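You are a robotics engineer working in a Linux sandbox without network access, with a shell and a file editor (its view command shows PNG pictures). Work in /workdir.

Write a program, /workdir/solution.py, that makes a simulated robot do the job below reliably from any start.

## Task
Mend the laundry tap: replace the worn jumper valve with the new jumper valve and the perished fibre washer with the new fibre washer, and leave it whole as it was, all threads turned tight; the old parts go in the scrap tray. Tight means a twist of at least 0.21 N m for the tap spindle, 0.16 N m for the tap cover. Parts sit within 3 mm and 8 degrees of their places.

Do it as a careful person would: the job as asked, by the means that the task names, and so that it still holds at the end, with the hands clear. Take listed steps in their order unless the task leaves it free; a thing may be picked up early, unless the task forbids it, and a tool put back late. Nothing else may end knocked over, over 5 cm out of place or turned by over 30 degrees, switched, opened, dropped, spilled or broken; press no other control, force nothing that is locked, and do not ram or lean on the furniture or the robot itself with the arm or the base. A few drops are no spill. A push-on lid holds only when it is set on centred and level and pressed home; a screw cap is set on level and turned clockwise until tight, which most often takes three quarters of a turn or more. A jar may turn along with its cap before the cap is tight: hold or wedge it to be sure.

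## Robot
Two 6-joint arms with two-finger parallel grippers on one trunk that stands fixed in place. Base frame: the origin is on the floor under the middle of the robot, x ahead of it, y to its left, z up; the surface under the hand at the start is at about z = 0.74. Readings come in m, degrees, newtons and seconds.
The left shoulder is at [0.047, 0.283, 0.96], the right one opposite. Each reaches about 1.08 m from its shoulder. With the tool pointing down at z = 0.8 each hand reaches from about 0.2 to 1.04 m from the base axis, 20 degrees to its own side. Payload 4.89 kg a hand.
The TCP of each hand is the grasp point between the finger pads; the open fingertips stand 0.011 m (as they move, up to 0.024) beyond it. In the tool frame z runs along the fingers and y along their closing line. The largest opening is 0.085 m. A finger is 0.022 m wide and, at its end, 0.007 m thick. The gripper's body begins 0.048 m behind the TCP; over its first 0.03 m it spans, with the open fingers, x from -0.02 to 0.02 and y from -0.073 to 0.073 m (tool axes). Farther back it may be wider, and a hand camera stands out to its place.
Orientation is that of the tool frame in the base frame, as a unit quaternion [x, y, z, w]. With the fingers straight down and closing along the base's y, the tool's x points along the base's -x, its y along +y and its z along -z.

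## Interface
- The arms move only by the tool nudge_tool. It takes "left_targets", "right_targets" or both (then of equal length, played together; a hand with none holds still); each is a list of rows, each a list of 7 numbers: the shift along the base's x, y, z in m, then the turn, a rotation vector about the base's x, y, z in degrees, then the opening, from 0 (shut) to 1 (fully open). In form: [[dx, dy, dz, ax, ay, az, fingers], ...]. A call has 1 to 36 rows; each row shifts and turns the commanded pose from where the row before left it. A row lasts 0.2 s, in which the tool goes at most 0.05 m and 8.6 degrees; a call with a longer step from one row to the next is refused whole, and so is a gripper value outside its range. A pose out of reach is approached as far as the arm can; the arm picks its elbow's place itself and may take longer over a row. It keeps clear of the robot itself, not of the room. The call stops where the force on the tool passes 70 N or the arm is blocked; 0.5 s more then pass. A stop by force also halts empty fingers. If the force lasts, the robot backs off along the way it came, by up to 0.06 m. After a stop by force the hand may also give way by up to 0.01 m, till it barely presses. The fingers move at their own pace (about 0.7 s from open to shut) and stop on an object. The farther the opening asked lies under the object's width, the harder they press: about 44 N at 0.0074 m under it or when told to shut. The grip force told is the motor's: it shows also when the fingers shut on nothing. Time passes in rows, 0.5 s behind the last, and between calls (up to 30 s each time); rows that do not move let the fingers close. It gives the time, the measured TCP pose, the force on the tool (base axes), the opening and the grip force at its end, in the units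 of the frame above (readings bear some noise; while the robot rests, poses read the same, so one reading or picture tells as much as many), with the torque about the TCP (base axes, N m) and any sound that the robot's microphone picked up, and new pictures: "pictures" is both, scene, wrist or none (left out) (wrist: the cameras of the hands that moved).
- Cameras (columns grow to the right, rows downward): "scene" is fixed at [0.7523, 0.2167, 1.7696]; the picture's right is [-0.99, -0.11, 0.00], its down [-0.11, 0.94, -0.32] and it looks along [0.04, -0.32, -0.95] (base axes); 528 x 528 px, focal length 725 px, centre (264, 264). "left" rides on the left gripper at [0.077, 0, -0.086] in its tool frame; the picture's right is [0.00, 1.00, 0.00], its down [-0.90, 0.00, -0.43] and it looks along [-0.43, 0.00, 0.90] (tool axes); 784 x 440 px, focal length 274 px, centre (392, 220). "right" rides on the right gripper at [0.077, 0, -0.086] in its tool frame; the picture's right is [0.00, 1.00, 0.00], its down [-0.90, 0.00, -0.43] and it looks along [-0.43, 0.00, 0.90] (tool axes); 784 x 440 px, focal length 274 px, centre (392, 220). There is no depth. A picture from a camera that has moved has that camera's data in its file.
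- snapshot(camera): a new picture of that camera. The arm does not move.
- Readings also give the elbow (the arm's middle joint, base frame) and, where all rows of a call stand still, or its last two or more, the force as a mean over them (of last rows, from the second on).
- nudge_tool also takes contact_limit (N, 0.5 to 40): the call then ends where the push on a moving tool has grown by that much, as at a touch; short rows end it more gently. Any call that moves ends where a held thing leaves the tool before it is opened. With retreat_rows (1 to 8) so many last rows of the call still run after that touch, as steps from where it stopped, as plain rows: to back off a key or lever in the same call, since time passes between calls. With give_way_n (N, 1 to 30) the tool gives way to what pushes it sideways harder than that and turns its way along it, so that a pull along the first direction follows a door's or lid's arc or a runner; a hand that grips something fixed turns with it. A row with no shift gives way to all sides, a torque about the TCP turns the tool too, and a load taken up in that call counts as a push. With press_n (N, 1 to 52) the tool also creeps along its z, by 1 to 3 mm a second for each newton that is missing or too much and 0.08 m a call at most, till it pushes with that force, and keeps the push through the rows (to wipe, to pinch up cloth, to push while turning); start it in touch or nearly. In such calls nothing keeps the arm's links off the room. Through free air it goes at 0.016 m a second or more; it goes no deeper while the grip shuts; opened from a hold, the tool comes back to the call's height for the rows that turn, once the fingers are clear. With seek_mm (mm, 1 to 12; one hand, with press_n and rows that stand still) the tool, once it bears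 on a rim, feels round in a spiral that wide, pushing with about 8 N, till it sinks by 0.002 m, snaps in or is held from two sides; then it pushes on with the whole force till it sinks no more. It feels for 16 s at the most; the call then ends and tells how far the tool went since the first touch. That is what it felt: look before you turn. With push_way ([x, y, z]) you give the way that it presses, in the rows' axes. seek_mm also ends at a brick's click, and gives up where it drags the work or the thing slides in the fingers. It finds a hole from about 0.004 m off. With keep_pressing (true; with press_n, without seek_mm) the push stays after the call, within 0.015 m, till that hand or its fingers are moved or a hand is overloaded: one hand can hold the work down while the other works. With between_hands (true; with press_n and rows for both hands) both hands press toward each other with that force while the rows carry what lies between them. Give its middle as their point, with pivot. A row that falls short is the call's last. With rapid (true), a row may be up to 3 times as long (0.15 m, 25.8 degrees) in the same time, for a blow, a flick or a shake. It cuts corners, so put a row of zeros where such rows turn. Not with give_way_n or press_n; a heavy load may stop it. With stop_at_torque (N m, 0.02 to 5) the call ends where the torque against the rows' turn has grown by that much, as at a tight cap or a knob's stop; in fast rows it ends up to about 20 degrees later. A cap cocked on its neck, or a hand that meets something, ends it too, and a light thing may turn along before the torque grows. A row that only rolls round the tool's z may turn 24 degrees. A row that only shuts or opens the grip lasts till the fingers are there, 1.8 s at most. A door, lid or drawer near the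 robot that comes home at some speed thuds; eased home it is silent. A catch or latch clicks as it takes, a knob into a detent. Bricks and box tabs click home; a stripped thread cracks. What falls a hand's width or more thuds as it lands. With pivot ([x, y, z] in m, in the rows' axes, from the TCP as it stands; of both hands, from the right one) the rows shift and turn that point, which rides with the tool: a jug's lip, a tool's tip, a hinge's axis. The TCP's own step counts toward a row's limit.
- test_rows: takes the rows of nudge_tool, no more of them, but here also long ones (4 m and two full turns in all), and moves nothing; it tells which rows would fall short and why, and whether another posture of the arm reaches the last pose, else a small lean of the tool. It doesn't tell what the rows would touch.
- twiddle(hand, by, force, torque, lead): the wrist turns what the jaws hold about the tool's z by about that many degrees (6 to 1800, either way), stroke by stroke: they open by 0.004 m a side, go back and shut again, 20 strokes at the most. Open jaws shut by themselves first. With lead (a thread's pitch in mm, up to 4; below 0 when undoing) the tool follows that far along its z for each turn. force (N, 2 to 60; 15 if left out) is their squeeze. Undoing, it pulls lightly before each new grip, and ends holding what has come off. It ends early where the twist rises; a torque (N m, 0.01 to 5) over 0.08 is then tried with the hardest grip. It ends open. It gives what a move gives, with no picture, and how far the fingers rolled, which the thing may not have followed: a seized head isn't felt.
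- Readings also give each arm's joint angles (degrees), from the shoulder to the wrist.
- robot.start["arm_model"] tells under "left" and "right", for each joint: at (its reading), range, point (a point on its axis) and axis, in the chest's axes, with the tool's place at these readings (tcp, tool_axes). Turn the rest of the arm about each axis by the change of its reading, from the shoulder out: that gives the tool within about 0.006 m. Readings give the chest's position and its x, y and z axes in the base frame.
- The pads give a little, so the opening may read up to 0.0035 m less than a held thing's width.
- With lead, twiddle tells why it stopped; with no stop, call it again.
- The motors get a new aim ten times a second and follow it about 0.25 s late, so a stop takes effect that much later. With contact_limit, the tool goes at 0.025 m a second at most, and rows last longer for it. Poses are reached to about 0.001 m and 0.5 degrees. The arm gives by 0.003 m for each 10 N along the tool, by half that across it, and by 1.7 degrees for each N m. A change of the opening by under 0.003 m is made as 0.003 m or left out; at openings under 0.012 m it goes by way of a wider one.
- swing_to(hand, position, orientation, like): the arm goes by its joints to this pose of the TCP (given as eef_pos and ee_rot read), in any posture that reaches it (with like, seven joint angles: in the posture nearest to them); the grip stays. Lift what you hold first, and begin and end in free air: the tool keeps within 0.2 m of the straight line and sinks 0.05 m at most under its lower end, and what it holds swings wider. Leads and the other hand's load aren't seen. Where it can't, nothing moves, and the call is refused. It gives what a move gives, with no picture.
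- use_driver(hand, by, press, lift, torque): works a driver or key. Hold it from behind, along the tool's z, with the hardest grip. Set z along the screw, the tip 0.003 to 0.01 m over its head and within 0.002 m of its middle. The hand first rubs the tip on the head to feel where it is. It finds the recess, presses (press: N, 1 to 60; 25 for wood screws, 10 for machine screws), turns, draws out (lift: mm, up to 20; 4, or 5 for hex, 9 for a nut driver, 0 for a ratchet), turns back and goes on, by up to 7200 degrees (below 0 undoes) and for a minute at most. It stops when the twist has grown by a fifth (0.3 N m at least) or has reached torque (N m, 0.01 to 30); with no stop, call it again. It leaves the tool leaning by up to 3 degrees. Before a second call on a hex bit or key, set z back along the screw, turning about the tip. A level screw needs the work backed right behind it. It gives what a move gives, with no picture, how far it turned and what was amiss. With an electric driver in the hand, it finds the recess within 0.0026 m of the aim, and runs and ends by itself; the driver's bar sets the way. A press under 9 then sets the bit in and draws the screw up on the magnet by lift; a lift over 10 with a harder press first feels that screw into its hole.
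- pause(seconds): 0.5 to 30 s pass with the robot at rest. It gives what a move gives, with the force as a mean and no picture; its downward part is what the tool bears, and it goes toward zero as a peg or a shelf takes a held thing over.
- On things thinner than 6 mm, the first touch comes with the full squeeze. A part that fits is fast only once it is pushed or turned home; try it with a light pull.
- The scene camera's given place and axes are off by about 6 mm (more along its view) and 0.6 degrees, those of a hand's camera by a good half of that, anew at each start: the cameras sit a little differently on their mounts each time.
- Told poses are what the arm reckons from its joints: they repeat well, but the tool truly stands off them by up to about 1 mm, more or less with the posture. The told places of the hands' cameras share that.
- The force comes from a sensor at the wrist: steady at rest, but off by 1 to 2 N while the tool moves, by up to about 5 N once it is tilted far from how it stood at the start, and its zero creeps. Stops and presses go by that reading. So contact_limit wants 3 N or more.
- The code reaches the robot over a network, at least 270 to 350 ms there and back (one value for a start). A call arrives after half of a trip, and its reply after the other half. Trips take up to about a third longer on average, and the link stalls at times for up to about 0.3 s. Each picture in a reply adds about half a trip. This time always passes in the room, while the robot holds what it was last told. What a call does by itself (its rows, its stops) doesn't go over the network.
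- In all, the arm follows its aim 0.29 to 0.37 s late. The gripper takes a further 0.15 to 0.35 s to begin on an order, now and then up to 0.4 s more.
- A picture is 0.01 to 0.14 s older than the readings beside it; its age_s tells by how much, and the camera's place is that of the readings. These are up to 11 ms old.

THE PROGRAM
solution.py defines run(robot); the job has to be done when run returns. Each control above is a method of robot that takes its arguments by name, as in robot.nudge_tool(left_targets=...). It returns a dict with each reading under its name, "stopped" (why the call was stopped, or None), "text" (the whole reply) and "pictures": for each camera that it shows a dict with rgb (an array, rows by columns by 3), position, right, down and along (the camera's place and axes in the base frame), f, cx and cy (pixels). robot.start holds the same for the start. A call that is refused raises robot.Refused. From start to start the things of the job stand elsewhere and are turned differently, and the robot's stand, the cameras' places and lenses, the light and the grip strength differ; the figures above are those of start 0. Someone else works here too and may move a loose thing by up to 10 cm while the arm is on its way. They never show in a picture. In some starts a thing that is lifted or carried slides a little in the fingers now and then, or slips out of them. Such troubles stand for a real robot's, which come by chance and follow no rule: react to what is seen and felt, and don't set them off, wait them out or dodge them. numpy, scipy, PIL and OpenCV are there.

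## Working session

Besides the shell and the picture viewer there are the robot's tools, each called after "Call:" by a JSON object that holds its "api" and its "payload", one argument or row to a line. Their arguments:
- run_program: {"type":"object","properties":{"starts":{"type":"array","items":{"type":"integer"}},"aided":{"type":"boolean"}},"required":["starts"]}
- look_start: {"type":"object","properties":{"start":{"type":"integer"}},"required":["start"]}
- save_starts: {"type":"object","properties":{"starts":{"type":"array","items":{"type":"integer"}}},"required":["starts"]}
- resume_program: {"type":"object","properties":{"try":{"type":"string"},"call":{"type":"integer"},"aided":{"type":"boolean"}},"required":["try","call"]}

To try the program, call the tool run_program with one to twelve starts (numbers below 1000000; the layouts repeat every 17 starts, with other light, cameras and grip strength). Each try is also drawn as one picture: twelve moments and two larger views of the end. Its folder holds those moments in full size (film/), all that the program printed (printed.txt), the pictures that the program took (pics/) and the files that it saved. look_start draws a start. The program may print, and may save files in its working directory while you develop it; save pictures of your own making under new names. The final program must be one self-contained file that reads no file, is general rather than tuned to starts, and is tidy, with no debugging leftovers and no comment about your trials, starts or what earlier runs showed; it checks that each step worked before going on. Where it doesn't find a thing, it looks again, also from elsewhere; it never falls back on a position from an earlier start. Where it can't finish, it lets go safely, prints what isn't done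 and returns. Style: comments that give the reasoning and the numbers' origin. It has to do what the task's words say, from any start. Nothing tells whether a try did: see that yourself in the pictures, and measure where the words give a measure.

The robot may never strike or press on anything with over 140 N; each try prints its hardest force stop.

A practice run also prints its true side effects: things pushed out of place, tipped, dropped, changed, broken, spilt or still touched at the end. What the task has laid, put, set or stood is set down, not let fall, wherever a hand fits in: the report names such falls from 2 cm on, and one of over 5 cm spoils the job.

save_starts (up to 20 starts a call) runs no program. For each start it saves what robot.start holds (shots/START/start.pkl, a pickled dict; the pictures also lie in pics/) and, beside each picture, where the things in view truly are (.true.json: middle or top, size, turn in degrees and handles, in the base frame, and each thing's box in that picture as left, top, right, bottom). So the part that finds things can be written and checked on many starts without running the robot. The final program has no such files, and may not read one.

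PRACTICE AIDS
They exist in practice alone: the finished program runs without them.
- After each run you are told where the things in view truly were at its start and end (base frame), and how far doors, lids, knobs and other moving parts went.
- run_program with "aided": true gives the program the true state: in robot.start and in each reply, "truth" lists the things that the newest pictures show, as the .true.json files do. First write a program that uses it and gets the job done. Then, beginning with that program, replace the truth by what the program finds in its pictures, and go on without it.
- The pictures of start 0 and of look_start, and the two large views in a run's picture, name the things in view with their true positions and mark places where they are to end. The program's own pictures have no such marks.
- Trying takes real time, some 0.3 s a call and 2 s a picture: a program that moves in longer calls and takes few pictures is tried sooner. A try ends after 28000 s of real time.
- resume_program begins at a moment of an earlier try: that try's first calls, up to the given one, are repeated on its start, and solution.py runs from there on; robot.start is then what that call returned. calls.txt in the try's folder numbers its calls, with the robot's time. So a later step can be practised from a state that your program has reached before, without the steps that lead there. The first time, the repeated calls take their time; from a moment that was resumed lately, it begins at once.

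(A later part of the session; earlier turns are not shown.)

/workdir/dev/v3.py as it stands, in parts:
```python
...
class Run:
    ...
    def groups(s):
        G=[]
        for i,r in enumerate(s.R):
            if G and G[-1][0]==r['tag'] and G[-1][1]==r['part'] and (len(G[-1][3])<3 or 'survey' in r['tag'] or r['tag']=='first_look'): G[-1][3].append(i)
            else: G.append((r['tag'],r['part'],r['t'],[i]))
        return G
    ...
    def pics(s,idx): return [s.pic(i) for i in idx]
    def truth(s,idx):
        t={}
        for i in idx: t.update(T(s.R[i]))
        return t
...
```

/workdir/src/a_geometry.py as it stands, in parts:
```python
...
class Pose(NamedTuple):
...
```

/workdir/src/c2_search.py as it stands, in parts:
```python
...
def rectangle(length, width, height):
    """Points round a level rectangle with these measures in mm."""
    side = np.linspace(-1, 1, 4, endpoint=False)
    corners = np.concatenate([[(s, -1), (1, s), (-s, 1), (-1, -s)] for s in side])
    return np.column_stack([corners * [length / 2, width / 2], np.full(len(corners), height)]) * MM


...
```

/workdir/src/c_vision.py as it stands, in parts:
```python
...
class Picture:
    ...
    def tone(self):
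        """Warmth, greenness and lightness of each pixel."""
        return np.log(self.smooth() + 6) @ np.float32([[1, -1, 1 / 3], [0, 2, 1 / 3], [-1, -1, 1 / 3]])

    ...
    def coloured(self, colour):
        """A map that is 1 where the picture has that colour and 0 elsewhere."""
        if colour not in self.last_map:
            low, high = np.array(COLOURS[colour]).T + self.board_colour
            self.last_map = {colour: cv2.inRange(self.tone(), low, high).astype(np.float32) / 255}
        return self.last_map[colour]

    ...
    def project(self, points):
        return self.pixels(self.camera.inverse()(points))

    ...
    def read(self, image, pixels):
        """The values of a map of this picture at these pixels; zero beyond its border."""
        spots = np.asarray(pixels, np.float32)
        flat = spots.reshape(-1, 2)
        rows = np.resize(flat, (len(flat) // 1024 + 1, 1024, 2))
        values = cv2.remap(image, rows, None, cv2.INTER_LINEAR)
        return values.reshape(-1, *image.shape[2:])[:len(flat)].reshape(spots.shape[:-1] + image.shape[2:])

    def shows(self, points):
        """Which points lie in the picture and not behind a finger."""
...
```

```bash
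cd /workdir && cat src/a_geometry.py src/b_things.py
```

```text
import contextlib
import copy
import itertools
from typing import NamedTuple

import cv2
import numpy as np
from scipy import ndimage
from scipy.optimize import least_squares
from scipy.spatial.transform import Rotation

MM = 0.001
X, Y, UP = np.eye(3)


# ---------------------------------------------------------------- geometry

def turn(vector):
    """Rotation matrix of a rotation vector in degrees."""
    return cv2.Rodrigues(np.radians(np.asarray(vector, float)))[0]


def turn_between(start, end):
    """Rotation vector (degrees, base axes) that takes one orientation to another."""
    return Rotation.from_matrix(end @ start.T).as_rotvec(degrees=True)


def unit(vector):
    return vector / (np.linalg.norm(vector, axis=-1, keepdims=True) + 1e-12)


def angle(a, b):
    return float(np.degrees(np.arccos(np.clip(unit(a) @ unit(b), -1, 1))))


def swing(start, end):
    """The shortest rotation from one direction to another."""
    axis = np.cross(start, end)
    return turn(angle(start, end) * (unit(axis) if np.linalg.norm(axis) > 1e-9 else X))


def apart(a, b):
    """Distance of two points, seen from above."""
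    return float(np.hypot(*(a - b)[:2]))


def wrapped(degrees, period=360):
    return (degrees + period / 2) % period - period / 2


def at_height(point, z):
    return np.array([point[0], point[1], z])


class Pose(NamedTuple):
    R: np.ndarray = np.eye(3)
    p: np.ndarray = np.zeros(3)

    def __call__(self, points):
        return points @ self.R.T + self.p

    def __matmul__(self, other):
        return Pose(self.R @ other.R, self(other.p))

    def inverse(self):
        return Pose(self.R.T, -self.p @ self.R)

    def shifted(self, by):
        return Pose(self.R, self.p + by)

    @property
    def axis(self):
        return self.R[:, 2]

    @property
    def tilt(self):
        return angle(self.axis, UP)

    @property
    def bearing(self):
        """Which way the axis leans."""
        return float(np.degrees(np.arctan2(self.axis[1], self.axis[0])))

    @property
    def yaw(self):
        return float(np.degrees(np.arctan2(self.R[1, 0], self.R[0, 0])))


class Lathe:
    """A body turned from an outline of (radius, height) corners in mm, listed anticlockwise.

    With 4 or 6 sides it is a prism, whose radii are measured to the flats. `longer` draws a
    four-sided one out to an oblong, by that many mm at each end of x and y.
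    """
    CELL, BORDER = 0.25 * MM, 8

    def __init__(self, outline, sides=36, place=Pose(), longer=(0, 0)):
        self.outline, self.longer = np.array(outline) * MM, np.array(longer) * MM
        self.sides, self.place, self.back = sides, place, place.inverse()
        # Signed distance to the outline, as a picture in (radius, height).
        self.cell = max(self.CELL, np.ptp(self.outline, axis=0).max() / 400)
        self.corner = self.outline.min(0) * [0, 1] - self.BORDER * self.cell
        cells = (self.outline - self.corner) / self.cell
        cells[self.outline[:, 0] == 0, 0] = 0
        solid = np.zeros(np.ceil(cells.max(0)).astype(int)[::-1] + self.BORDER, np.uint8)
        cv2.fillPoly(solid, [np.round(cells).astype(np.int32)], 1)
        outside, inside = (ndimage.distance_transform_edt(m) for m in (1 - solid, solid))
        self.field = (outside - np.maximum(inside - 1, 0)) * self.cell

    def raised(self, by):
        twin = copy.copy(self)
        twin.place = self.place.shifted(by * UP)
        twin.back = twin.place.inverse()
        return twin

    def distance(self, points):
        """Distance of points from the body, below zero inside it."""
        x, y, z = np.moveaxis(self.back(points), -1, 0)
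        if self.sides == 4:
            r = np.maximum(np.maximum(abs(x) - self.longer[0], abs(y) - self.longer[1]), 0)
        elif self.sides == 6:
            r = np.maximum(abs(x), 0.5 * abs(x) + 0.866 * abs(y))
        else:
            r = np.hypot(x, y)
        u, v = (r - self.corner[0]) / self.cell + 0.5, (z - self.corner[1]) / self.cell + 0.5
        cu, cv = np.minimum(u, self.field.shape[1] - 1), np.clip(v, 0, self.field.shape[0] - 1)
        return self.field[cv.astype(int), cu.astype(int)] + np.hypot(u - cu, v - cv) * self.cell

    def mesh(self):
        """Its edges as (start, end, one face's normal, the other's) and faces as (middle, area)."""
        around = (np.arange(self.sides) + 0.5) * 2 * np.pi / self.sides
        ring = np.column_stack([np.cos(around), np.sin(around)])
        ring /= np.cos(np.pi / self.sides) if self.sides < 8 else 1
        here = self.place(np.array([np.column_stack([r * ring + np.sign(r * ring) * self.longer,
                                                     np.full(self.sides, z)]) for r, z in self.outline]))
        beside, above = np.roll(here, -1, 1), np.roll(here, -1, 0)
        across = np.roll(above, -1, 1)
        area = np.cross(across - here, above - beside) / 2
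        normal = unit(area)
        edges = np.concatenate([np.stack([here, beside, normal, np.roll(normal, 1, 0)], 2),
                                np.stack([here, above, normal, np.roll(normal, 1, 1)], 2)]).reshape(-1, 4, 3)
        real = np.linalg.norm(edges[:, 2:], axis=2).min(1) > 0.5
        faces = np.stack([(here + beside + above + across) / 4, area], 2).reshape(-1, 2, 3)
        return edges[real], faces[np.linalg.norm(faces[:, 1], axis=1) > 1e-9]


class Shape:
    """A union of lathes, with points along its edges (for pictures) and over its faces."""

    def __init__(self, *lathes, spacing=2.5 * MM):
        self.lathes = lathes
        edges, faces = (np.concatenate(kind) for kind in zip(*(lathe.mesh() for lathe in lathes)))
        run = edges[:, 1] - edges[:, 0]
        count = np.maximum(np.round(np.linalg.norm(run, axis=1) / spacing), 1).astype(int)
        which = np.repeat(np.arange(len(edges)), count)
        share = np.concatenate([(np.arange(n) + 0.5) / n for n in count])
        points = edges[which, 0] + share[:, None] * run[which]
        outer = self.distance(points) > -0.6 * MM
        self.points, which = points[outer], which[outer]
        self.runs, self.normals = (run / count[:, None])[which], edges[which, 2:]
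        # A bend of over 30 degrees shows from any side, a gentler one only as the outline.
        self.sharp = np.einsum("ij,ij->i", self.normals[:, 0], self.normals[:, 1]) < 0.866
        self.faces = faces[self.distance(faces[:, 0]) > -0.6 * MM]
        self.middle = (self.points.min(0) + self.points.max(0)) / 2
        self.radius = np.linalg.norm(self.points - self.middle, axis=1).max()

    def distance(self, points):
        return np.min([lathe.distance(points) for lathe in self.lathes], axis=0)


def box(length, width, low, high, place=Pose()):
    half = min(length, width) / 2
    return Lathe([(0, low), (half, low), (half, high), (0, high)], 4, place, (length / 2 - half, width / 2 - half))


def level(height, bearing=0):
    """The place of a lathe that lies level at that height (mm) and points along that bearing."""
    return Pose(turn(bearing * UP) @ turn(90 * Y), height * MM * UP)


# ---------------------------------------------------------------- the things of the job
# Outlines are in mm, measured in close pictures from above and from the side. Heights on the
# tap count from the board that its plate stands on.

# Colours as ranges of warmth (log R/B), greenness (log GG/RB) and lightness (mean log), each
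# taken relative to the blue board, which cancels a camera's cast and the light.
BOARD_COLOUR = np.array([-0.22, 0.04, 4.75])
COLOURS = {
    "board": ((-0.12, 0.12), (-0.09, 0.10), (-0.7, 0.6)),
    "red": ((0.7, 3), (-3, -0.35), (-2, 1)),
    "brass": ((0.75, 3), (0.15, 2), (-1.6, 0.45)),
    "chrome": ((0.11, 0.5), (-0.12, 0.12), (-0.5, 2)),
    "verdigris": ((-0.25, 0.6), (0.38, 2), (-1.6, 0.5)),
    "brown": ((0.42, 0.95), (-0.2, 0.14), (-1.6, 0.25)),
    "green": ((-0.05, 0.45), (0.14, 0.45), (-1, 0.3)),
    "yellow": ((0.5, 3), (0.25, 2), (-1, 1.2)),
    "paper": ((0.13, 0.6), (-0.12, 0.12), (0.2, 2)),
}

HANDLE_ARM = [(0, 9), (4.4, 9), (4.3, 17.5), (6.3, 23.5), (6.3, 26), (5.5, 28), (4, 29), (0, 29)]
VALVE_SHAPE = Shape(Lathe([(0, 0), (8.5, 0), (9, 2.5), (9, 5), (3, 5), (3, 34), (1.8, 35.5), (0, 36)], 24))
WASHER_SHAPE = Shape(Lathe([(12.3, 0), (19, 0), (19, 3), (12.3, 3)]))
TAP_SHAPE = Shape(Lathe([(0, 0), (55, 0), (55, 19), (52.5, 22), (0, 22)], 4, longer=(20, 0)),      # plate
                  Lathe([(0, 19), (8, 19), (8, 106), (0, 111)], 16, level(48)),                     # spout
                  Lathe([(0, 22), (27.5, 22), (27.5, 27), (19, 27.5), (19, 60), (27, 60), (27, 66), (20, 66), (20, 74.5),
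                         (16, 74.5), (16, 80.7), (11.75, 80.7), (11.75, 83), (9.9, 83), (9.9, 66), (0, 66)]))
TRAY_SHAPE = Shape(Lathe([(0, 0), (45, 0), (45, 22), (42, 22), (42, 4), (0, 4)], 4, longer=(0, 15)), spacing=5 * MM)
# The leaflet is a sheet that leans back on a prop; its origin is the middle of its foot.
LEAFLET_SHAPE = Shape(box(420, 4, 0, 297, Pose(turn(27 * X))), spacing=20 * MM)
TAP_TOP = 148 * MM
PITCH, THREAD_TURNS = 1.5 * MM, 4       # of both threads, as felt in undoing them
TABLE, PEG = -9 * MM, 10 * MM           # the table's top and the shelf of the washer's peg, from the board
TRAY_FLOOR, PLATE = 4 * MM, 22 * MM     # from the undersides of tray and tap


class Part(NamedTuple):
    name: str
    shape: Shape
    colour: str
    seat: float             # the height of its foot on the tap
    entry: float            # the height of what it has to pass over on the way there
    width: float            # across the grip
    band: tuple             # from where to where along its axis it has that width
    tips: float             # where the fingertips are on it for fitting, from its foot
    lying: float = None     # the tilt at which it rests on its side
    repeat: int = 0         # degrees from one flat or arm to the next; 0 if it is round
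    tint: float = 0.3       # the least share of it that shows its colour, the rest being shine or shade
    tight: float = 0        # the twist that its thread needs, in N m


def part_in_mm(name, shape, colour, seat, entry, width, band, tips, **more):
    return Part(name, shape, colour, seat * MM, entry * MM, width * MM, (band[0] * MM, band[1] * MM), tips * MM, **more)


BUTTON = part_in_mm("tap button", Shape(Lathe([(0, 8), (3, 8), (3, 0), (8.2, 0), (8.8, 1.4), (9, 3), (9, 9), (8.8, 10.6), (8.2, 12), (0, 12)], 24)),
              "red", 136, 143, 18, (0, 12), 1.5, lying=90)
HANDLE = part_in_mm("cross handle", Shape(Lathe([(5.3, 0), (10.8, 0), (11.5, 0.7), (11.5, 18.5), (10, 20), (5.3, 20)]),
                                    *(Lathe(HANDLE_ARM, 20, level(11, bearing)) for bearing in (0, 90, 180, 270))),
              "chrome", 116, 143, 58, (7, 15), 2, repeat=90)
COVER = part_in_mm("tap cover", Shape(Lathe([(21.5, 0), (26, 0), (26, 37), (23.5, 38), (23.5, 42), (17, 42), (17, 46), (10.5, 46),
                                       (10.5, 40), (21.5, 37)])),
             "chrome", 66, 143, 52, (0, 37), 14.5, lying=90, tight=0.16)
SPINDLE = part_in_mm("tap spindle", Shape(Lathe([(0, 27), (4, 27), (4, 0), (9.5, 0), (9.5, 40), (4.6, 40), (4.6, 61), (2.7, 61), (2.7, 67),
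                                           (2, 68), (0, 68)], 24), Lathe([(5, 9), (14.5, 9), (14.5, 27), (5, 27)], 6)),
               "brass", 75, 102, 29, (9, 27), 12, lying=90, repeat=60, tight=0.21)
OLD_VALVE = part_in_mm("worn jumper valve", VALVE_SHAPE, "verdigris", 66, 83, 6, (6, 34), 20.3, lying=101)
NEW_VALVE = OLD_VALVE._replace(name="jumper valve", colour="brass")
OLD_WASHER = part_in_mm("perished fibre washer", WASHER_SHAPE, "brown", 80.7, 102, 38, (0, 3), -4.5, tint=0.65)
NEW_WASHER = OLD_WASHER._replace(name="fibre washer", colour="red", tint=0.3)


def mounted(*parts):
    """The lathes of these parts at their places on the tap."""
    return [lathe.raised(part.seat) for part in parts for lathe in part.shape.lathes]
```

```bash
cd /workdir && cat src/c_vision.py src/c2_search.py
```

```text
# ---------------------------------------------------------------- pictures

SLOPE_UNIT = 1 / 8000       # brightness slopes are kept as 16-bit numbers, which halves a picture's memory


def tip_reach(opening):
    """How far the fingertips stand beyond the TCP (felt on the board at these openings)."""
    return float(np.interp(opening / MM, [0, 18, 29, 38, 52, 58, 70, 85],
                           [24.3, 24, 23.5, 22.5, 20.5, 19, 16, 11])) * MM


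def finger_blocks(opening):
    """Pad, finger and links of both fingers, each as the 8 corners of a block in tool axes."""
    half, tip = opening / 2 / MM, tip_reach(opening) / MM
    # Two cross-sections each, as (half width in x, inner y, outer y, z), from side views of a gripper.
    blocks = [((11, half, half + 7.5, tip), (11, half, half + 7.5, tip - 38)),
              ((8, half + 7, half + 12, tip - 6), (8, half + 7, half + 15, tip - 38)),
              ((13, half, half + 16, tip - 38), (14, half, half + 30, tip - 54)),
              ((20, half, half + 30, tip - 54), (20, 5, 66 + half / 5, -80))]
    return np.array([[(sx * x, side * y, z) for x, inner, outer, z in block
                      for sx, y in ((-1, inner), (1, inner), (1, outer), (-1, outer))]
                     for block in blocks for side in (-1, 1)]) * MM


class Picture:
    """A camera picture with its pose, its edges and the part that the fingers leave free."""

    def __init__(self, data, mount=Pose(), tool=None, opening=0.0, board_colour=BOARD_COLOUR):
        self.rgb = data["rgb"]
        self.size = np.array(self.rgb.shape[1::-1])
        self.f, self.centre = data["f"], np.array([data["cx"], data["cy"]]) - 0.5
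        # A hand camera is placed from the TCP: its own told place strays 1 to 2 mm from that reading.
        self.told = Pose(np.column_stack([data[k] for k in ("right", "down", "along")]),
                         np.array(data["position"]) if tool is None else tool.p)
        self.tool, self.opening = tool, opening
        self.remount(mount)
        smooth = self.smooth()
        # Edges count relative to the brightness around them, so that shade doesn't weaken them.
        shade = cv2.GaussianBlur(smooth.mean(2), (0, 0), 3)[..., None] + 20
        gx, gy = (cv2.Scharr(smooth, cv2.CV_32F, *d) / (32 * shade) for d in ((1, 0), (0, 1)))
        self.slope = [np.int16(g / SLOPE_UNIT) for g in (gx, gy)]
        # For searching: each edge's direction as a complex number of twice its angle, spread a little.
        twice = np.dstack([(gx * gx - gy * gy).mean(2), 2 * (gx * gy).mean(2)])
        twice /= (gx * gx + gy * gy).mean(2)[..., None] + 0.04 ** 2
        self.edges = cv2.GaussianBlur(twice, (0, 0), 1.0).view(np.complex64)[..., 0]
        self.recolour(board_colour)

    def smooth(self):
        return cv2.GaussianBlur(self.rgb.astype(np.float32), (0, 0), 0.6)

    def tone(self):
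        """Warmth, greenness and lightness of each pixel."""
        return np.log(self.smooth() + 6) @ np.float32([[1, -1, 1 / 3], [0, 2, 1 / 3], [-1, -1, 1 / 3]])

    def recolour(self, board_colour):
        self.board_colour, self.last_map = board_colour, {}

    def remount(self, mount):
        self.camera = self.told @ mount
        self.free = np.ones(self.rgb.shape[:2], np.uint8)
        if self.tool is not None:
            for block in finger_blocks(self.opening):
                cv2.fillConvexPoly(self.free, cv2.convexHull(self.project(self.tool(block)).astype(np.int32)), 0)
            self.free[-45:] = 0         # the gripper's body
            self.free = cv2.erode(self.free, np.ones((5, 5), np.uint8))

    def without(self, bodies):
        """The same picture, with what these (shape, pose) bodies cover counted as unseen."""
        twin = copy.copy(self)
        twin.free = self.free.copy()
        for shape, pose in bodies:
            hull = cv2.convexHull(self.project(pose(shape.points)).astype(np.int32))
            cv2.polylines(cv2.fillConvexPoly(twin.free, hull, 0), [hull], True, 0, 7)
        return twin

    def coloured(self, colour):
        """A map that is 1 where the picture has that colour and 0 elsewhere."""
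        if colour not in self.last_map:
            low, high = np.array(COLOURS[colour]).T + self.board_colour
            self.last_map = {colour: cv2.inRange(self.tone(), low, high).astype(np.float32) / 255}
        return self.last_map[colour]

    def pixels(self, points):
        """Where points that are given in the camera's axes fall."""
        return self.centre + self.f * points[..., :2] / np.maximum(points[..., 2:], 0.02)

    def project(self, points):
        return self.pixels(self.camera.inverse()(points))

    def on_level(self, pixels, z):
        """The points at height z that these pixels show."""
        rays = np.insert((pixels - self.centre) / self.f, 2, 1, axis=-1) @ self.camera.R.T
        return self.camera.p + rays * (z - self.camera.p[2]) / rays[..., 2:]

    def read(self, image, pixels):
        """The values of a map of this picture at these pixels; zero beyond its border."""
        spots = np.asarray(pixels, np.float32)
        flat = spots.reshape(-1, 2)
        rows = np.resize(flat, (len(flat) // 1024 + 1, 1024, 2))
        values = cv2.remap(image, rows, None, cv2.INTER_LINEAR)
        return values.reshape(-1, *image.shape[2:])[:len(flat)].reshape(spots.shape[:-1] + image.shape[2:])

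    def shows(self, points):
        """Which points lie in the picture and not behind a finger."""
        pixels = self.project(points)
        seen = self.read(self.free, pixels) > 0
        if self.tool is not None:       # the camera looks in between the pads
            inside = abs(self.tool.inverse()(points) - [0, 0, 0.01]) < [0.04, self.opening / 2 - 0.5 * MM, 0.05]
            seen |= inside.all(-1)
        return seen & (abs(pixels - self.size / 2) < self.size / 2 - 6).all(-1)


SIGHT_STEPS = np.cumsum(np.linspace(0.8, 8, 40)) * MM      # fine near a point, for thin walls


def in_sight(picture, points, bodies):
    """Which points the camera sees, past these (shape, pose) bodies."""
    seen = picture.shows(points)
    rays = unit(picture.camera.p - points)
    for shape, pose in bodies:
        back = pose.inverse()
        start, way = back(points), rays @ pose.R
        nearest = np.linalg.norm(np.cross(start - shape.middle, way), axis=1)
        test = np.flatnonzero(seen & (nearest < shape.radius))
        if len(test):
            steps = SIGHT_STEPS[SIGHT_STEPS < np.linalg.norm(start[test] - shape.middle, axis=1).max() + shape.radius]
            seen[test] = shape.distance(start[test, None] + steps[:, None] * way[test, None]).min(1) > -0.3 * MM
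    return seen


def outline_points(picture, shape, pose, others=()):
    """The shape's edge points that show: (points, their normals in the picture, pixels each stands for)."""
    facing = np.einsum("ijk,ik->ij", shape.normals, pose.inverse()(picture.camera.p) - shape.points) > 0
    which = np.flatnonzero((facing[:, 0] != facing[:, 1]) | (shape.sharp & facing[:, 0]))
    which = which[in_sight(picture, pose(shape.points[which]), [(shape, pose), *others])]
    points, half = shape.points[which], shape.runs[which] / 2
    run = picture.project(pose(points + half)) - picture.project(pose(points - half))
    return points, unit(run)[:, ::-1] * [1, -1], np.linalg.norm(run, axis=1)


def edges_near(picture, pixels, normals, blur):
    """For each point the offset (pixels, along its normal) of a like edge, and how sure that is (0 to 1)."""
    steps = np.arange(-np.ceil(2 * blur) - 1, np.ceil(2 * blur) + 1.1, 0.5)
    gx, gy = (picture.read(s, pixels[:, None] + steps[:, None] * normals[:, None]) * SLOPE_UNIT for s in picture.slope)
    nx, ny = normals.T[:, :, None, None]
    across, along = ((gx * nx + gy * ny) ** 2).mean(2), ((gx * ny - gy * nx) ** 2).mean(2)
    size = np.sqrt(across)
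    before, here, after = size[:, :-2], size[:, 1:-1], size[:, 2:]
    peak = (here > before) & (here >= after)
    offset = steps[1:-1] + 0.25 * (after - before) / np.maximum(2 * here - before - after, 1e-6)
    # Grain alone gives slopes of about 0.01; an edge over 30 degrees askew is another thing's.
    sure = np.maximum(across - 3 * along, 0) / (across + along + 0.03 ** 2)
    weight = np.where(peak, sure[:, 1:-1] * np.exp(-0.5 * (offset / blur) ** 2), 0)
    best = np.arange(len(pixels)), weight.argmax(1)
    return np.where(peak[best], offset[best], 0), weight[best]


def align(pictures, shape, placed, spread, others=(), blurs=(3, 2, 1.4, 1, 0.7), remounted=None):
    """Least squares on edges: the figures x for which the shape at placed(x) fits the pictures best.

    `spread` says how far each figure may be expected to stray from zero. With `remounted`,
    x also moves the camera on its mount.
    """
    x, spread = np.zeros(len(spread)), np.array(spread, float)
    for blur in blurs:
        found = []
        for picture in pictures:
            if remounted:
                picture.remount(remounted(x))
            points, normals, lengths = outline_points(picture, shape, placed(x), others)
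            if len(points):
                pixels = picture.project(placed(x)(points))
                offsets, sure = edges_near(picture, pixels, normals, blur)
                found.append((picture, points, normals, pixels + offsets[:, None] * normals, np.sqrt(sure * lengths)))

        def misfit(x):
            pose, rows = placed(x), [x / spread]
            for picture, points, normals, goals, weights in found:
                camera = picture.told @ remounted(x) if remounted else picture.camera
                rows.append(weights * ((picture.pixels((camera.inverse() @ pose)(points)) - goals) * normals).sum(1))
            return np.concatenate(rows)

        now = misfit(x)
        slopes = np.column_stack([(misfit(x + step) - now) * 1000 for step in np.diag(spread / 1000)])
        x = x - spread * np.linalg.lstsq(slopes, now, rcond=None)[0]
    return x


def slide(image, pixels, weights, reach):
    """Weighted sums of a map over these pixels, for all their even shifts within `reach` pixels."""
    height, width = image.shape
    shifts = np.arange(-reach, reach + 1, 2)
    u, v = (np.clip(np.round(pixels[:, k, None]).astype(int) + shifts, 0, end - 1)
            for k, end in ((0, width), (1, height)))
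    return np.tensordot(weights, image[v[:, :, None], u[:, None, :]], 1).real


def edge_scores(picture, shape, pose, reach, others=()):
    """How many pixels of the shape's edges meet like edges in the picture, for each shift of it."""
    points, normals, lengths = outline_points(picture, shape, pose, others)
    twice = (normals[:, 0] - 1j * normals[:, 1]) ** 2
    # A quarter is taken off, so that a pose doesn't win by showing more edges alone.
    return slide(picture.edges, picture.project(pose(points)), twice * lengths, reach) - 0.25 * lengths.sum()


# ---------------------------------------------------------------- finding things

COLOUR_WEIGHT = 0.1     # for a small part, surface then counts about half as much as outline


def grid(middle, reach, step):
    """Points in a box about `middle` that reaches that far to each side, as an array of x by y by z."""
    lines = [m + step * np.arange(-round(r / step), round(r / step) + 1) for m, r in zip(middle, reach)]
    return np.stack(np.meshgrid(*lines, indexing="ij", copy=False), -1, dtype=np.float32)


def votes(pictures, maps, points):
    """The mean of the maps at each point, over the pictures that show it, and how many those are."""
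    total = count = 0
    for picture, image in zip(pictures, maps):
        seen = picture.read(np.dstack([image * picture.free, picture.free]), picture.project(points))
        total, count = total + seen[..., 0], count + seen[..., 1]
    return total / np.maximum(count, 0.5), count


def place_by_colour(pictures, colour, inside, outside, middle, reach, yaws):
    """Where a big upright thing stands: its `inside` points have the colour and its `outside` points don't.

    Gives the pose and the difference between the two shares, which is near 1 for a good match.
    """
    maps = [picture.coloured(colour) for picture in pictures]
    for step in (8 * MM, 2 * MM):
        places, found = grid(middle, (*reach, 0), step).reshape(-1, 3), []
        for yaw in yaws:
            shares = [votes(pictures, maps, places[:, None] + np.float32(points @ turn(yaw * UP).T))[0].mean(1)
                      for points in (inside, outside)]
            contrast = shares[0] - shares[1]
            found.append((contrast.max(), yaw, places[contrast.argmax()]))
        contrast, yaw, middle = max(found, key=lambda entry: entry[0])
        reach, yaws = (10 * MM, 10 * MM), yaw + np.arange(-12, 13, 2)
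    return Pose(turn(yaw * UP), np.array(middle, float)), contrast


def rectangle(length, width, height):
    """Points round a level rectangle with these measures in mm."""
    side = np.linspace(-1, 1, 4, endpoint=False)
    corners = np.concatenate([[(s, -1), (1, s), (-s, 1), (-1, -s)] for s in side])
    return np.column_stack([corners * [length / 2, width / 2], np.full(len(corners), height)]) * MM


def colour_spots(pictures, part, points, allowed):
    """Of a grid's allowed points those, best first, round which most pictures agree on the part's colour."""
    maps = [cv2.dilate(picture.coloured(part.colour), np.ones((3, 3))) for picture in pictures]
    share, count = votes(pictures, maps, points[allowed])
    solid = np.zeros(allowed.shape, np.float32)
    solid[allowed] = np.clip(2 * share - 1, 0, 1) * np.clip(count - 1, 0, 2)
    size = part.shape.radius / np.linalg.norm(points[0, 0, 1] - points[0, 0, 0])
    dense = ndimage.gaussian_filter(solid, size / 2, mode="constant")
    peaks = (dense == ndimage.maximum_filter(dense, int(size) | 1)) & (dense > 0.01)
    return list(points[peaks][np.argsort(-dense[peaks])].astype(float))


def showing_faces(picture, shape, pose, others):
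    """The middles of the shape's faces that show, and the area of each in pixels."""
    middles, areas = pose(shape.faces[:, 0]), shape.faces[:, 1] @ pose.R.T
    to_camera = picture.camera.p - middles
    pixels = (areas * to_camera).sum(1) * picture.f ** 2 / np.linalg.norm(to_camera, axis=1) ** 3
    which = np.flatnonzero(pixels > 0)
    which = which[in_sight(picture, middles[which], [(shape, pose), *others])]
    return middles[which], pixels[which]


class Match(NamedTuple):
    outline: float          # pixels of outline in view
    edges: float            # the share of them that lie on an edge
    surface: float          # pixels of surface in view
    colour: float           # the share of them that have the colour

    @property
    def score(self):
        return self.outline * (self.edges - 0.25) + COLOUR_WEIGHT * self.surface * (self.colour - 0.5)


def match(pictures, shape, pose, others=(), colour=None):
    """How well the pictures bear a pose out."""
    outline, surface = np.zeros(2), np.zeros(2)
    for picture in pictures:
        points, normals, lengths = outline_points(picture, shape, pose, others)
        if len(points):
            outline += lengths.sum(), lengths @ edges_near(picture, picture.project(pose(points)), normals, 0.8)[1]
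        if colour:
            middles, areas = showing_faces(picture, shape, pose, others)
            surface += areas.sum(), areas @ picture.read(picture.coloured(colour), picture.project(middles))
    return Match(outline[0], outline[1] / max(outline[0], 1), surface[0], surface[1] / max(surface[0], 1))


def shift_scores(picture, shape, pose, reach, others, colour):
    """The score of a match, for each even shift of the shape within `reach` pixels."""
    scores = edge_scores(picture, shape, pose, reach, others)
    if colour:
        middles, areas = showing_faces(picture, shape, pose, others)
        coloured = slide(picture.coloured(colour), picture.project(middles), areas, reach)
        scores = scores + COLOUR_WEIGHT * (coloured - 0.5 * areas.sum())
    return scores


def is_still_at(picture, shape, pose, tolerance, others=(), colour=None):
    """False if the shape doesn't show within the tolerance of that pose, or shows far better beside it."""
    if outline_points(picture, shape, pose, others)[2].sum() < 40:
        return True     # hidden from here, so nothing speaks against it
    scores = shift_scores(picture, shape, pose, 24, others, colour)
    shifts = np.arange(-24, 25, 2) * picture.camera.inverse()(pose(shape.middle))[2] / picture.f
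    return scores[np.hypot(shifts[:, None], shifts) <= tolerance].max() > max(0.62 * scores.max(), 0)


def gap(points, bodies):
    """The least distance of the points from these (shape, pose) bodies, as far as it is under 0.1 m."""
    least = 0.1
    for shape, pose in bodies:
        local = pose.inverse()(points)
        near = local[np.linalg.norm(local - shape.middle, axis=-1) < shape.radius + least]
        least = min(least, shape.distance(near).min(initial=least))
    return least


def off_floor(points, floor):
    """The points, raised as far as needed for the floor under them not to count as being in their way."""
    return np.maximum(points, [-np.inf, -np.inf, floor + 6 * MM])


def refine(pictures, shape, pose, others=(), shift=(3, 3, 3), rotation=(8, 8, 8), **options):
    """The pose nearby that fits best, if it may stray by so many mm and degrees along the base's axes."""
    middle = pose(shape.middle)

    def placed(x):
        R = turn(x[3:]) @ pose.R
        return Pose(R, middle + x[:3] * MM - R @ shape.middle)

    return placed(align(pictures, shape, placed, np.maximum([*shift, *rotation], 1e-3), others, **options))


def orientations(part, step=18):
    """Orientations that cover every way in which the part can look different."""
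    tilts = np.arange(0, 181 if part.lying else 91, step)       # washer and handle look alike either way up
    rolls = np.arange(0, part.repeat, 20 if part.repeat == 60 else step) if part.repeat else [0]
    return [turn(bearing * UP) @ turn(tilt * Y) @ turn(roll * UP) for tilt in tilts for roll in rolls
            for bearing in np.linspace(0, 360, max(round(360 * np.sin(np.radians(tilt)) / step), 1), endpoint=False)]


def guesses(pictures, part, near, reach, others, floor):
    """Poses of the part within `reach` of a point, best first: each orientation is slid over each picture."""
    shape = part.shape
    middles = grid(near, [reach] * 3, 1.5 * MM).reshape(-1, 3)
    views = []
    for picture in pictures:
        shifts = np.round((picture.project(middles) - picture.project(near)) / 2).astype(int)
        span = abs(shifts).max()
        views.append((picture, 2 * span, (shifts + span) @ [1, 2 * span + 1]))
    found = []
    for R in orientations(part):
        pose = Pose(R, near - R @ shape.middle)
        total = sum(shift_scores(picture, shape, pose, span, others, part.colour).ravel()[index]
                    for picture, span, index in views)
        total = np.where(middles[:, 2] - near[2] + pose(shape.points)[:, 2].min() > floor - 4 * MM, total, -np.inf)
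        found.append((total.max(), pose.shifted(middles[total.argmax()] - near)))
    return [pose for _, pose in sorted(found, key=lambda entry: -entry[0])]


def recognise(pictures, part, near, others, floor, *known):
    """The pose of the part near a point that the pictures bear out best, or None."""
    shape = part.shape

    def is_clear(pose):
        points = pose(shape.points)
        return gap(points, others) > -4 * MM and points[:, 2].min() > floor - 6 * MM

    def best(poses, *rivals):
        poses = filter(is_clear, (refine(pictures, shape, pose, others) for pose in poses))
        return max([*rivals, *poses], key=lambda pose: match(pictures, shape, pose, others, part.colour).score,
                   default=None)

    pose = best(itertools.islice(filter(is_clear, guesses(pictures, part, near, 15 * MM, others, floor)), 8), *known)
    if pose is None or not part.lying:
        return pose
    # A part's widest place shows best, and would show much the same with the part turned over about it.
    radii = np.hypot(*shape.points[:, :2].T)
    widest = shape.points[radii > radii.max() - 0.5 * MM, 2].mean()
    over = pose @ Pose(turn(180 * X), 2 * widest * UP)
    return best([refine(pictures, shape, over, others, blurs=(6, 5, 4, 3))], pose)


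def calibrated(pictures, mount, tap):
    """The hand camera's true mount and the tap's place, from pictures all round the whole tap.

    As the hand turns, an error of the mount turns with it and one of the tap's place doesn't.
    """
    head = Shape(*mounted(BUTTON, HANDLE))
    whole = Shape(*mounted(BUTTON, HANDLE, COVER), *TAP_SHAPE.lathes)
    middle, reach, seen = tap(head.middle), 30, []
    for picture in pictures:
        picture.remount(mount)
        scores = edge_scores(picture, head, tap, reach)
        seen.append(picture.project(middle) + 2 * np.array(np.unravel_index(scores.argmax(), scores.shape))[::-1] - reach)

    def mount_at(x):
        return Pose(turn(x[:3]) @ mount.R, mount.p + x[3:6] * MM)

    def tap_at(x):
        return Pose(turn(x[8] * UP) @ tap.R, tap.p + np.append(x[6:8], 0) * MM)

    def misfit(x):
        return np.concatenate([x / [0.5, 0.5, 0.5, 5, 5, 5, 20, 20, 5]] + [
            picture.pixels((picture.told @ mount_at(x)).inverse()(tap_at(x)(head.middle))) - pixel
            for picture, pixel in zip(pictures, seen)])

    rough = least_squares(misfit, np.zeros(9), loss="soft_l1").x
    x = rough + align(pictures, whole, lambda x: tap_at(rough + x), [1, 1, 1, 5, 5, 5, 5, 5, 5],
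                      blurs=(3, 2, 2, 1.4, 1.4, 1, 1, 0.7, 0.7), remounted=lambda x: mount_at(rough + x))
    return mount_at(x), tap_at(x), match(pictures, whole, tap_at(x))


class Ground:
    """The bench from above: where the board is bare, and where something bulky stands that isn't of the job."""
    STEP = 3 * MM

    def __init__(self, pictures, tap, known):
        self.points = grid(tap.p - [0.14, 0.03, 0], (0.36, 0.27, 0), self.STEP)[:, :, 0]
        self.middle, self.radius = self.points.mean((0, 1)), 0.5
        self.z = tap.p[2]
        bare, seen = votes(pictures, [picture.coloured("board") for picture in pictures], self.points)
        edgy = votes(pictures, [abs(picture.edges) for picture in pictures], self.points)[0]
        # The table has nearly the board's colour, so the board is the smooth stretch round the tap.
        stretches = ndimage.label((bare > 0.6) & (edgy < 0.2) & (seen > 1.5))[0]
        around = np.bincount(stretches[self.cells(tap(rectangle(200, 160, 0)))], minlength=2)
        stretch = stretches == 1 + around[1:].argmax()
        self.room = ndimage.distance_transform_edt(np.pad(stretch, 1))[1:-1, 1:-1] * self.STEP
        # The board's edge is a step for what falls on the table; the stretch ends about 4 mm inside it.
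        corners = cv2.boxPoints(cv2.minAreaRect(cv2.findNonZero(np.uint8(stretch))))
        beside = cv2.fillConvexPoly(np.ones(stretch.shape, np.uint8), np.int32(np.round(corners)), 0)
        self.off_board = np.maximum(ndimage.distance_transform_edt(beside) * self.STEP - 4 * MM, 0)
        covered = (bare < 0.15) & (seen > 0.5)
        for shape, pose in known:
            covered &= shape.distance(pose.inverse()(self.points)) > 15 * MM
        # Only what is over 6 cm across counts: the parts themselves are smaller.
        self.clear = ndimage.distance_transform_edt(~ndimage.binary_opening(covered, np.ones((21, 21)))) * self.STEP

    def cells(self, points):
        index = np.round((points - self.points[0, 0])[..., :2] / self.STEP).astype(int)
        return tuple(np.moveaxis(np.clip(index, 0, np.array(self.points.shape[:2]) - 1), -1, 0))

    def distance(self, points):
        """From the board or a bulky thing. The heights of those can't be seen this way; 45 mm is a low basket's."""
        cells, height = self.cells(points), points[..., 2] - self.z
        return np.minimum(np.hypot(self.off_board[cells], np.maximum(height, 0)),
                          np.hypot(self.clear[cells], np.maximum(height - 45 * MM, 0)))
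```

```bash
cd /workdir && cat dev/v3.py dev/hook.py dev/sub.py; cat dev/extra.py; ls runs/035_start265 runs/035_start265/pics | head -60
```

```text
import sys,time,os; sys.path.insert(0,'/workdir/dev')
from ds import *
for f in ('a_geometry','b_things','c_vision','c2_search','d_robot','e_bench','f_plan'): exec(compile(open(f'/workdir/src/{f}.py').read(),f,'exec'))
PARTS={p.name:p for p in (BUTTON,HANDLE,COVER,SPINDLE,OLD_VALVE,NEW_VALVE,OLD_WASHER,NEW_WASHER)}
class Run:
    def __init__(s,d):
        s.d=d=glob.glob('/workdir/runs/'+d)[0]; s.R=rec(d)
        fs=sorted(f for f in glob.glob(d+'/pics/*.png') if not os.path.basename(f).startswith('000_'))
        assert len(fs)==len(s.R),(len(fs),len(s.R))
        for r,f in zip(s.R,fs): r['file']=f
        last=s.R[-1]; s.mount=Pose(*last['mount']); s.bc=last['bc']
    def pic(s,r):
        if isinstance(r,int): r=s.R[r]
        p=dict(r['pic'],rgb=np.array(Image.open(r['file']).convert('RGB')))
        if r['cam']=='scene': return Picture(p)
        return Picture(p,s.mount,Pose(Rotation.from_quat(r['R']).as_matrix(),np.array(r['p'])),r['w'],s.bc)
    def groups(s):
        G=[]
        for i,r in enumerate(s.R):
            if G and G[-1][0]==r['tag'] and G[-1][1]==r['part'] and (len(G[-1][3])<3 or 'survey' in r['tag'] or r['tag']=='first_look'): G[-1][3].append(i)
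            else: G.append((r['tag'],r['part'],r['t'],[i]))
        return G
    def at(s,t):
        "the group of pictures that ends last before time t"
        return [g for g in s.groups() if s.R[g[3][-1]]['t']<=t+0.05][-1][3]
    def pics(s,idx): return [s.pic(i) for i in idx]
    def truth(s,idx):
        t={}
        for i in idx: t.update(T(s.R[i]))
        return t
    def bench(s,i):
        r=s.R[i]; b=Bench.__new__(Bench); b.mount=s.mount; b.board_colour=s.bc
        r2=next(q for q in s.R[i:] if q['places'])
        b.tap=Pose(*r2['tap']); b.z=b.tap.p[2]; b.tray=r2['tray'] and Pose(*r2['tray']); b.leaflet=None; b.ground=None
        b.places={PARTS[k]:Pose(*v) for k,v in r2['places'].items()}; b.unsure=set(); return b
def overlay(p,shape,pose,others=(),half=None,out=300,raw=False):
    c=pose(shape.middle); u,v=p.project(c); half=half or int(shape.radius*1.25*p.f/p.camera.inverse()(c)[2])+6; sc=out/2/half
    M=np.array([[sc,0,-(u-half)*sc],[0,sc,-(v-half)*sc]]); im=cv2.warpAffine(p.rgb,M,(out,out),flags=cv2.INTER_CUBIC)
    if raw: return im
    pts,n,l=outline_points(p,shape,pose,others)
    if len(pts):
        px=p.project(pose(pts)); o,s=edges_near(p,px,n,0.8)
        for q,k in zip(px*sc+M[:,2],s): cv2.circle(im,(int(q[0]*8),int(q[1]*8)),8,(0,255,0) if k>0.35 else (255,0,255),-1,cv2.LINE_AA,3)
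    return im
def label(im,t): cv2.putText(im,t,(2,11),0,0.38,(255,255,255),1,cv2.LINE_AA); return im
np.set_printoptions(precision=2,suppress=True,linewidth=200)
import json
def full_bench(r,i):
    "bench as at record i, with ground/leaflet from the first survey and the arm"
    b=r.bench(i); G=r.groups(); sv=r.pics(G[1][3]); keep=b.places; tray=b.tray
    b.places={p:q for p,q in keep.items() if b.on_tap(q)}; b.take_stock(sv); b.places=keep; b.tray=tray or b.tray
    st=int(r.d.split('start')[-1]); f=[x for x in glob.glob('/workdir/shots/*/start.pkl') if int(x.split('/')[-2])%17==st%17]
    b.arm=Arm(pickle.load(open(f[0],'rb')),'right'); return b,sv


# ======================= DEV HOOKS (not in the final program)
import os as _os, sys as _sys, pickle as _pickle, time as _time, traceback as _tb
_START=int(_os.getcwd().split('start')[-1].split('_')[0]) if 'start' in _os.getcwd() else -1
_REC=[]; _TRUTH={}; _J=None
def _t(): return _J.hand.reply['time_s']
def _f(v,n=1): return '['+' '.join('%.*f'%(n,x) for x in np.ravel(v))+']'
def _log(*a): print('%6.1f'%_t(),*a)
def _wrap(cls,name,after=None,before=None):
    old=getattr(cls,name) if cls else globals()[name]
    def new(*a,**k):
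        if before: before(*a,**k)
        t0=_time.process_time(); r=old(*a,**k)
        if after: after(r,_time.process_time()-t0,*a,**k)
        return r
    if cls: setattr(cls,name,new)
    else: globals()[name]=new
class _Robot:
    def __init__(s,r): s._r=r
    def __getattr__(s,k): return getattr(s._r,k)
    def snapshot(s,camera):
        r=s._r.snapshot(camera=camera); h=_J.hand
        for t in r.get('truth',[]): _TRUTH[t['name']]=t
        st=[f.name for f in _tb.extract_stack()]; tag='/'.join(n for n in st if n in('first_look','survey','look_closely','find_tray','take','fit','set_down'))
        pic=dict(r['pictures'][camera]); pic['rgb']=None
        _REC.append(dict(tag=tag,pic=pic,truth=r.get('truth',[]),p=h.pose.p,R=h['ee_rot'],w=h['opening'],t=_t(),cam=camera,part=_PART[0],
            mount=tuple(_J.bench.mount),bc=_J.bench.board_colour,tap=_J.bench.tap and tuple(_J.bench.tap),tray=_J.bench.tray and tuple(_J.bench.tray),
            places={p.name:tuple(q) for p,q in _J.bench.places.items()}))
        return r
_PART=[None]
def _err(part,pose):
    t=_TRUTH.get(part.name)
    s='at %s tilt %.0f yaw %.0f'%(_f((pose.p-_J.bench.tap.p)/MM),pose.tilt,pose.yaw)
    return s+(' ERR %s true tilt %d'%(_f((pose(part.shape.middle)-t['centre'])/MM),t['tilt']) if t else '')
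def _hand(): h=_J.hand; return '%s yaw %.0f F %s Tz %.2f w %.1f'%(_f((h.pose.p-_J.bench.tap.p)/MM),h.yaw,_f(h['force']),h['wrist_torque'][2],h['opening']/MM)
_wrap(Job,'achieve',before=lambda s,part,done,step:(_log('=====',step.__name__,part.name),_PART.__setitem__(0,part.name)))
_wrap(Bench,'seen_in',lambda r,dt,s,P,part,pose,*a:pose is not None and _log('   seen?',r,part.name,_f(match(P,part.shape,pose,s.bodies(part),part.colour),2),_err(part,pose)))
_wrap(Bench,'find',lambda r,dt,s,part:_log('found',part.name,_err(part,r),'cpu %.1f'%dt))
_wrap(Bench,'find_tray',lambda r,dt,s:_log('tray',_f((r.p-s.tap.p)/MM),'%.0f'%r.yaw,_TRUTH.get('scrap tray') and _f((r.p-_TRUTH['scrap tray']['centre'])/MM)))
_wrap(Bench,'spot_tap',lambda r,dt,s,*a:_log('spot_tap',r and (_f(r.p,4),round(r.yaw,1)),'cpu %.1f'%dt))
_wrap(Bench,'take_stock',lambda r,dt,s,*a:_log('stock tray',s.tray and (_f(s.tray.p,3),round(s.tray.yaw)),'leaflet',s.leaflet and (_f(s.leaflet.p,3),round(s.leaflet.yaw)),'cpu %.1f'%dt))
_wrap(Bench,'feel_button',lambda r,dt,s:_log('button top %.4f'%r))
_wrap(Bench,'move_tap',before=lambda s,p:_log('TAP MOVED',_f((p.p-s.tap.p)/MM),'%.1f'%(p.yaw-s.tap.yaw)))
def _ft(s,P):
    o=s.bodies()[1:]; t=refine(P,TAP_SHAPE,s.tap,o,(3,3,0),(0,0,3)); _log('   follow',_f((t.p-s.tap.p)[:2]/MM),'%.1f'%(t.yaw-s.tap.yaw),'%.2f'%match(P,TAP_SHAPE,t,o).edges)
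_wrap(Bench,'follow_tap',before=_ft)
_wrap(None,'calibrated',lambda r,dt,*a:_log('calibrated',_f(r[0].p/MM),_f(r[1].p,4),'%.1f'%r[1].yaw,'%.2f'%r[2].edges))
def _st(r,dt,picture,shape,pose,tolerance,others=(),colour=None):
    sc=shift_scores(picture, shape, pose, 24, others, colour); sh=np.arange(-24, 25, 2) * picture.camera.inverse()(pose(shape.middle))[2] / picture.f
    _log('   still',r,colour,'tol %.0f near %.0f best %.0f'%(tolerance/MM,sc[np.hypot(sh[:, None], sh) <= tolerance].max(),sc.max()))
_wrap(None,'is_still_at',_st)
def _g(g): y,l=yaw_and_lean(g.R); return '%s yaw %.0f lean %s'%(_f((g.p-_J.bench.tap.p)/MM),y,_f(l[:2],0))
_wrap(Job,'carry',before=lambda s,part,r:r and _log('plan grip',_g(r[0].tool),'pitch',r[0].pitch,'open %.0f'%(r[0].opening/MM),'place',_g(r[1]),'tilt %.0f'%(r[1]@r[0].held).tilt))
_wrap(Job,'close_on',lambda r,dt,s,*a:_log('   closed',_hand()))
_wrap(Job,'stroke',lambda r,dt,s,*a,**k:_log('   stroke',r,_hand()))
_wrap(Job,'screw_tight',lambda r,dt,s,*a:_log('tight',_hand()))
_wrap(Job,'pull_off',lambda r,dt,s,*a:_log('pulled',_hand()))
_wrap(Hand,'feel',lambda r,dt,s,*a,**k:_log('   feel',r,_hand()))
def _sent(r,dt,s,rows,**k):
    ex=[l for l in s.reply['text'].split('\n') if l and not l.startswith(('left','right','chest','time','stopped','pictures'))]
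    if 'press_n' in k or ex: _log('   sent',k,(s.reply['stopped'] or '')[31:80],_hand() if _J.bench.tap else '',ex)
_wrap(Hand,'send',_sent)
_wrap(Job,'recover',before=lambda s:_log('recover',s.bench.tap and _hand()))
def run(robot):
    global _J
    so=_sys.stdout; _sys.stdout=open('log.txt','w',buffering=1)
    try:
        r=_Robot(robot); _J=Job(r)
        if _os.path.exists('/workdir/dev/extra.py'): exec(open('/workdir/dev/extra.py').read(),globals())
        _J.run(); _log('cpu total %.0f'%_time.process_time())
    except Exception: print('CRASH',_tb.format_exc())
    finally:
        _pickle.dump(_REC,open('rec.pkl','wb')); _sys.stdout.close(); _sys.stdout=so
        L=open('log.txt').read().split('\n'); print('\n'.join(l[:150] for l in L if l.startswith(('Setback','Stopped','The tap','CRASH')))[-600:])
_wrap(Job,'shove',lambda r,dt,s,part:_log('SHOVED',part.name,_hand(),'cpu %.0f'%dt))
def sub(f,a,b):
    f='/workdir/src/'+f+'.py'; s=open(f).read(); assert s.count(a)==1,(f,a,s.count(a)); open(f,'w').write(s.replace(a,b))
def between(f,a,b,new):
    f='/workdir/src/'+f+'.py'; s=open(f).read(); assert s.count(a)==1,(f,a,s.count(a)); i=s.index(a); j=s.index(b,i+1) if b else len(s); open(f,'w').write(s[:i]+new+s[j:])
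# development only: lets chosen parts fall on their way, to test the recovery
_rng=np.random.default_rng(_START)
_CARRIES=[(p.name,'off') for p in (BUTTON,HANDLE,COVER,SPINDLE,OLD_VALVE,OLD_WASHER)]+[(p.name,'on') for p in FITTING]
_DROPS={_CARRIES[_START%12],_CARRIES[(_START*5+7)%12]}
_old_travel=Bench.travel
def _travel(s,goal):
    if _J.carried:
        part,grip=_J.carried; key=(part.name,'on' if apart(goal.p,s.tap.p)<0.01 else 'off')
        if key in _DROPS:
            _DROPS.discard(key); h=s.hand; here=h.pose; f=_rng.choice([0,_rng.uniform(0.1,0.9),1],p=[0.2,0.6,0.2])
            z=max(s.high,goal.p[2]); mid=here.p+f*(goal.p-here.p)
            low=min(here.p[2],goal.p[2]) if (f==0 and key[1]=='on') or (f==1 and key[1]=='off') else z
            _old_travel(s,Pose(here.R if f<0.5 else goal.R,at_height(mid,_rng.uniform(low+0.02,z) if low<z else z)))
            h.jaws(grip.width+5*MM); _log('FORCED DROP',key,_hand()); h.jaws(0)
            raise Setback('forced drop of '+part.name)
    _old_travel(s,goal)
Bench.travel=_travel
runs/035_start265:
calls.txt
film
film.png
log.txt
pics
printed.txt
rec.pkl
solution.py

runs/035_start265/pics:
000_left.json
000_left.png
000_right.json
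000_right.png
000_scene.json
000_scene.png
002_scene.json
002_scene.png
006_right.json
006_right.png
008_right.json
008_right.png
010_right.json
010_right.png
013_right.json
013_right.png
015_right.json
015_right.png
018_right.json
018_right.png
020_right.json
020_right.png
023_right.json
023_right.png
025_right.json
025_right.png
028_right.json
028_right.png
030_right.json
030_right.png
033_right.json
033_right.png
035_right.json
035_right.png
037_right.json
037_right.png
040_right.json
040_right.png
042_right.json
042_right.png
045_right.json
045_right.png
048_right.json
048_right.png
050_right.json
050_right.png
053_right.json
053_right.png
055_right.json
```

```bash
cd /workdir && mv dev/extra.py dev/extra_drops.py && cat > /tmp/a1.py <<'E'
exec(open('/workdir/dev/v3.py').read())
r=Run('035_start265'); print(r.groups())
P=r.pics(range(1,9))
ims=[]
for p in P[:8:2]:
    a=p.rgb.copy(); m=p.coloured('green'); b=np.dstack([m*255]*3).astype(np.uint8)
    ims.append(np.hstack([a,b]))
Image.fromarray(np.vstack(ims)).resize((1100,1235)).save('/tmp/o.png')
t=r.truth(range(0,9))
for k,v in t.items(): print(k,v['centre'],v.get('turn'))
print(r.bc)
tap=Pose(p=np.array([0.82,-0.171,0.749]))
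for p in P:
    pts=tap(rectangle(135,95,22)); ring=tap(rectangle(200,160,0))
    print(np.median(p.read(p.tone(),p.project(pts))[p.shows(pts)],0) if p.shows(pts).any() else None, np.median(p.read(p.tone(),p.project(ring))[p.shows(ring)],0) if p.shows(ring).any() else None)
E
timeout 200 python -u /tmp/a1.py
```

```text
[('first_look', None, 0.0, [0]), ('first_look/survey', None, 8.4, [1, 2, 3, 4, 5, 6, 7, 8, 9, 10, 11, 12, 13, 14, 15, 16, 17, 18, 19, 20, 21, 22, 23, 24])]
jumper valve [0.685, -0.264, 0.767] None
fibre washer [0.555, -0.118, 0.76] None
cross handle [0.82, -0.168, 0.875] None
tap cover [0.82, -0.168, 0.838] None
tap button [0.82, -0.168, 0.891] NoneTraceback (most recent call last):
  File "/tmp/a1.py", line 10, in <module>
    for k,v in t.items(): print(k,v['centre'],v.get('turn'))
                                  ~^^^^^^^^^^
KeyError: 'centre'
```

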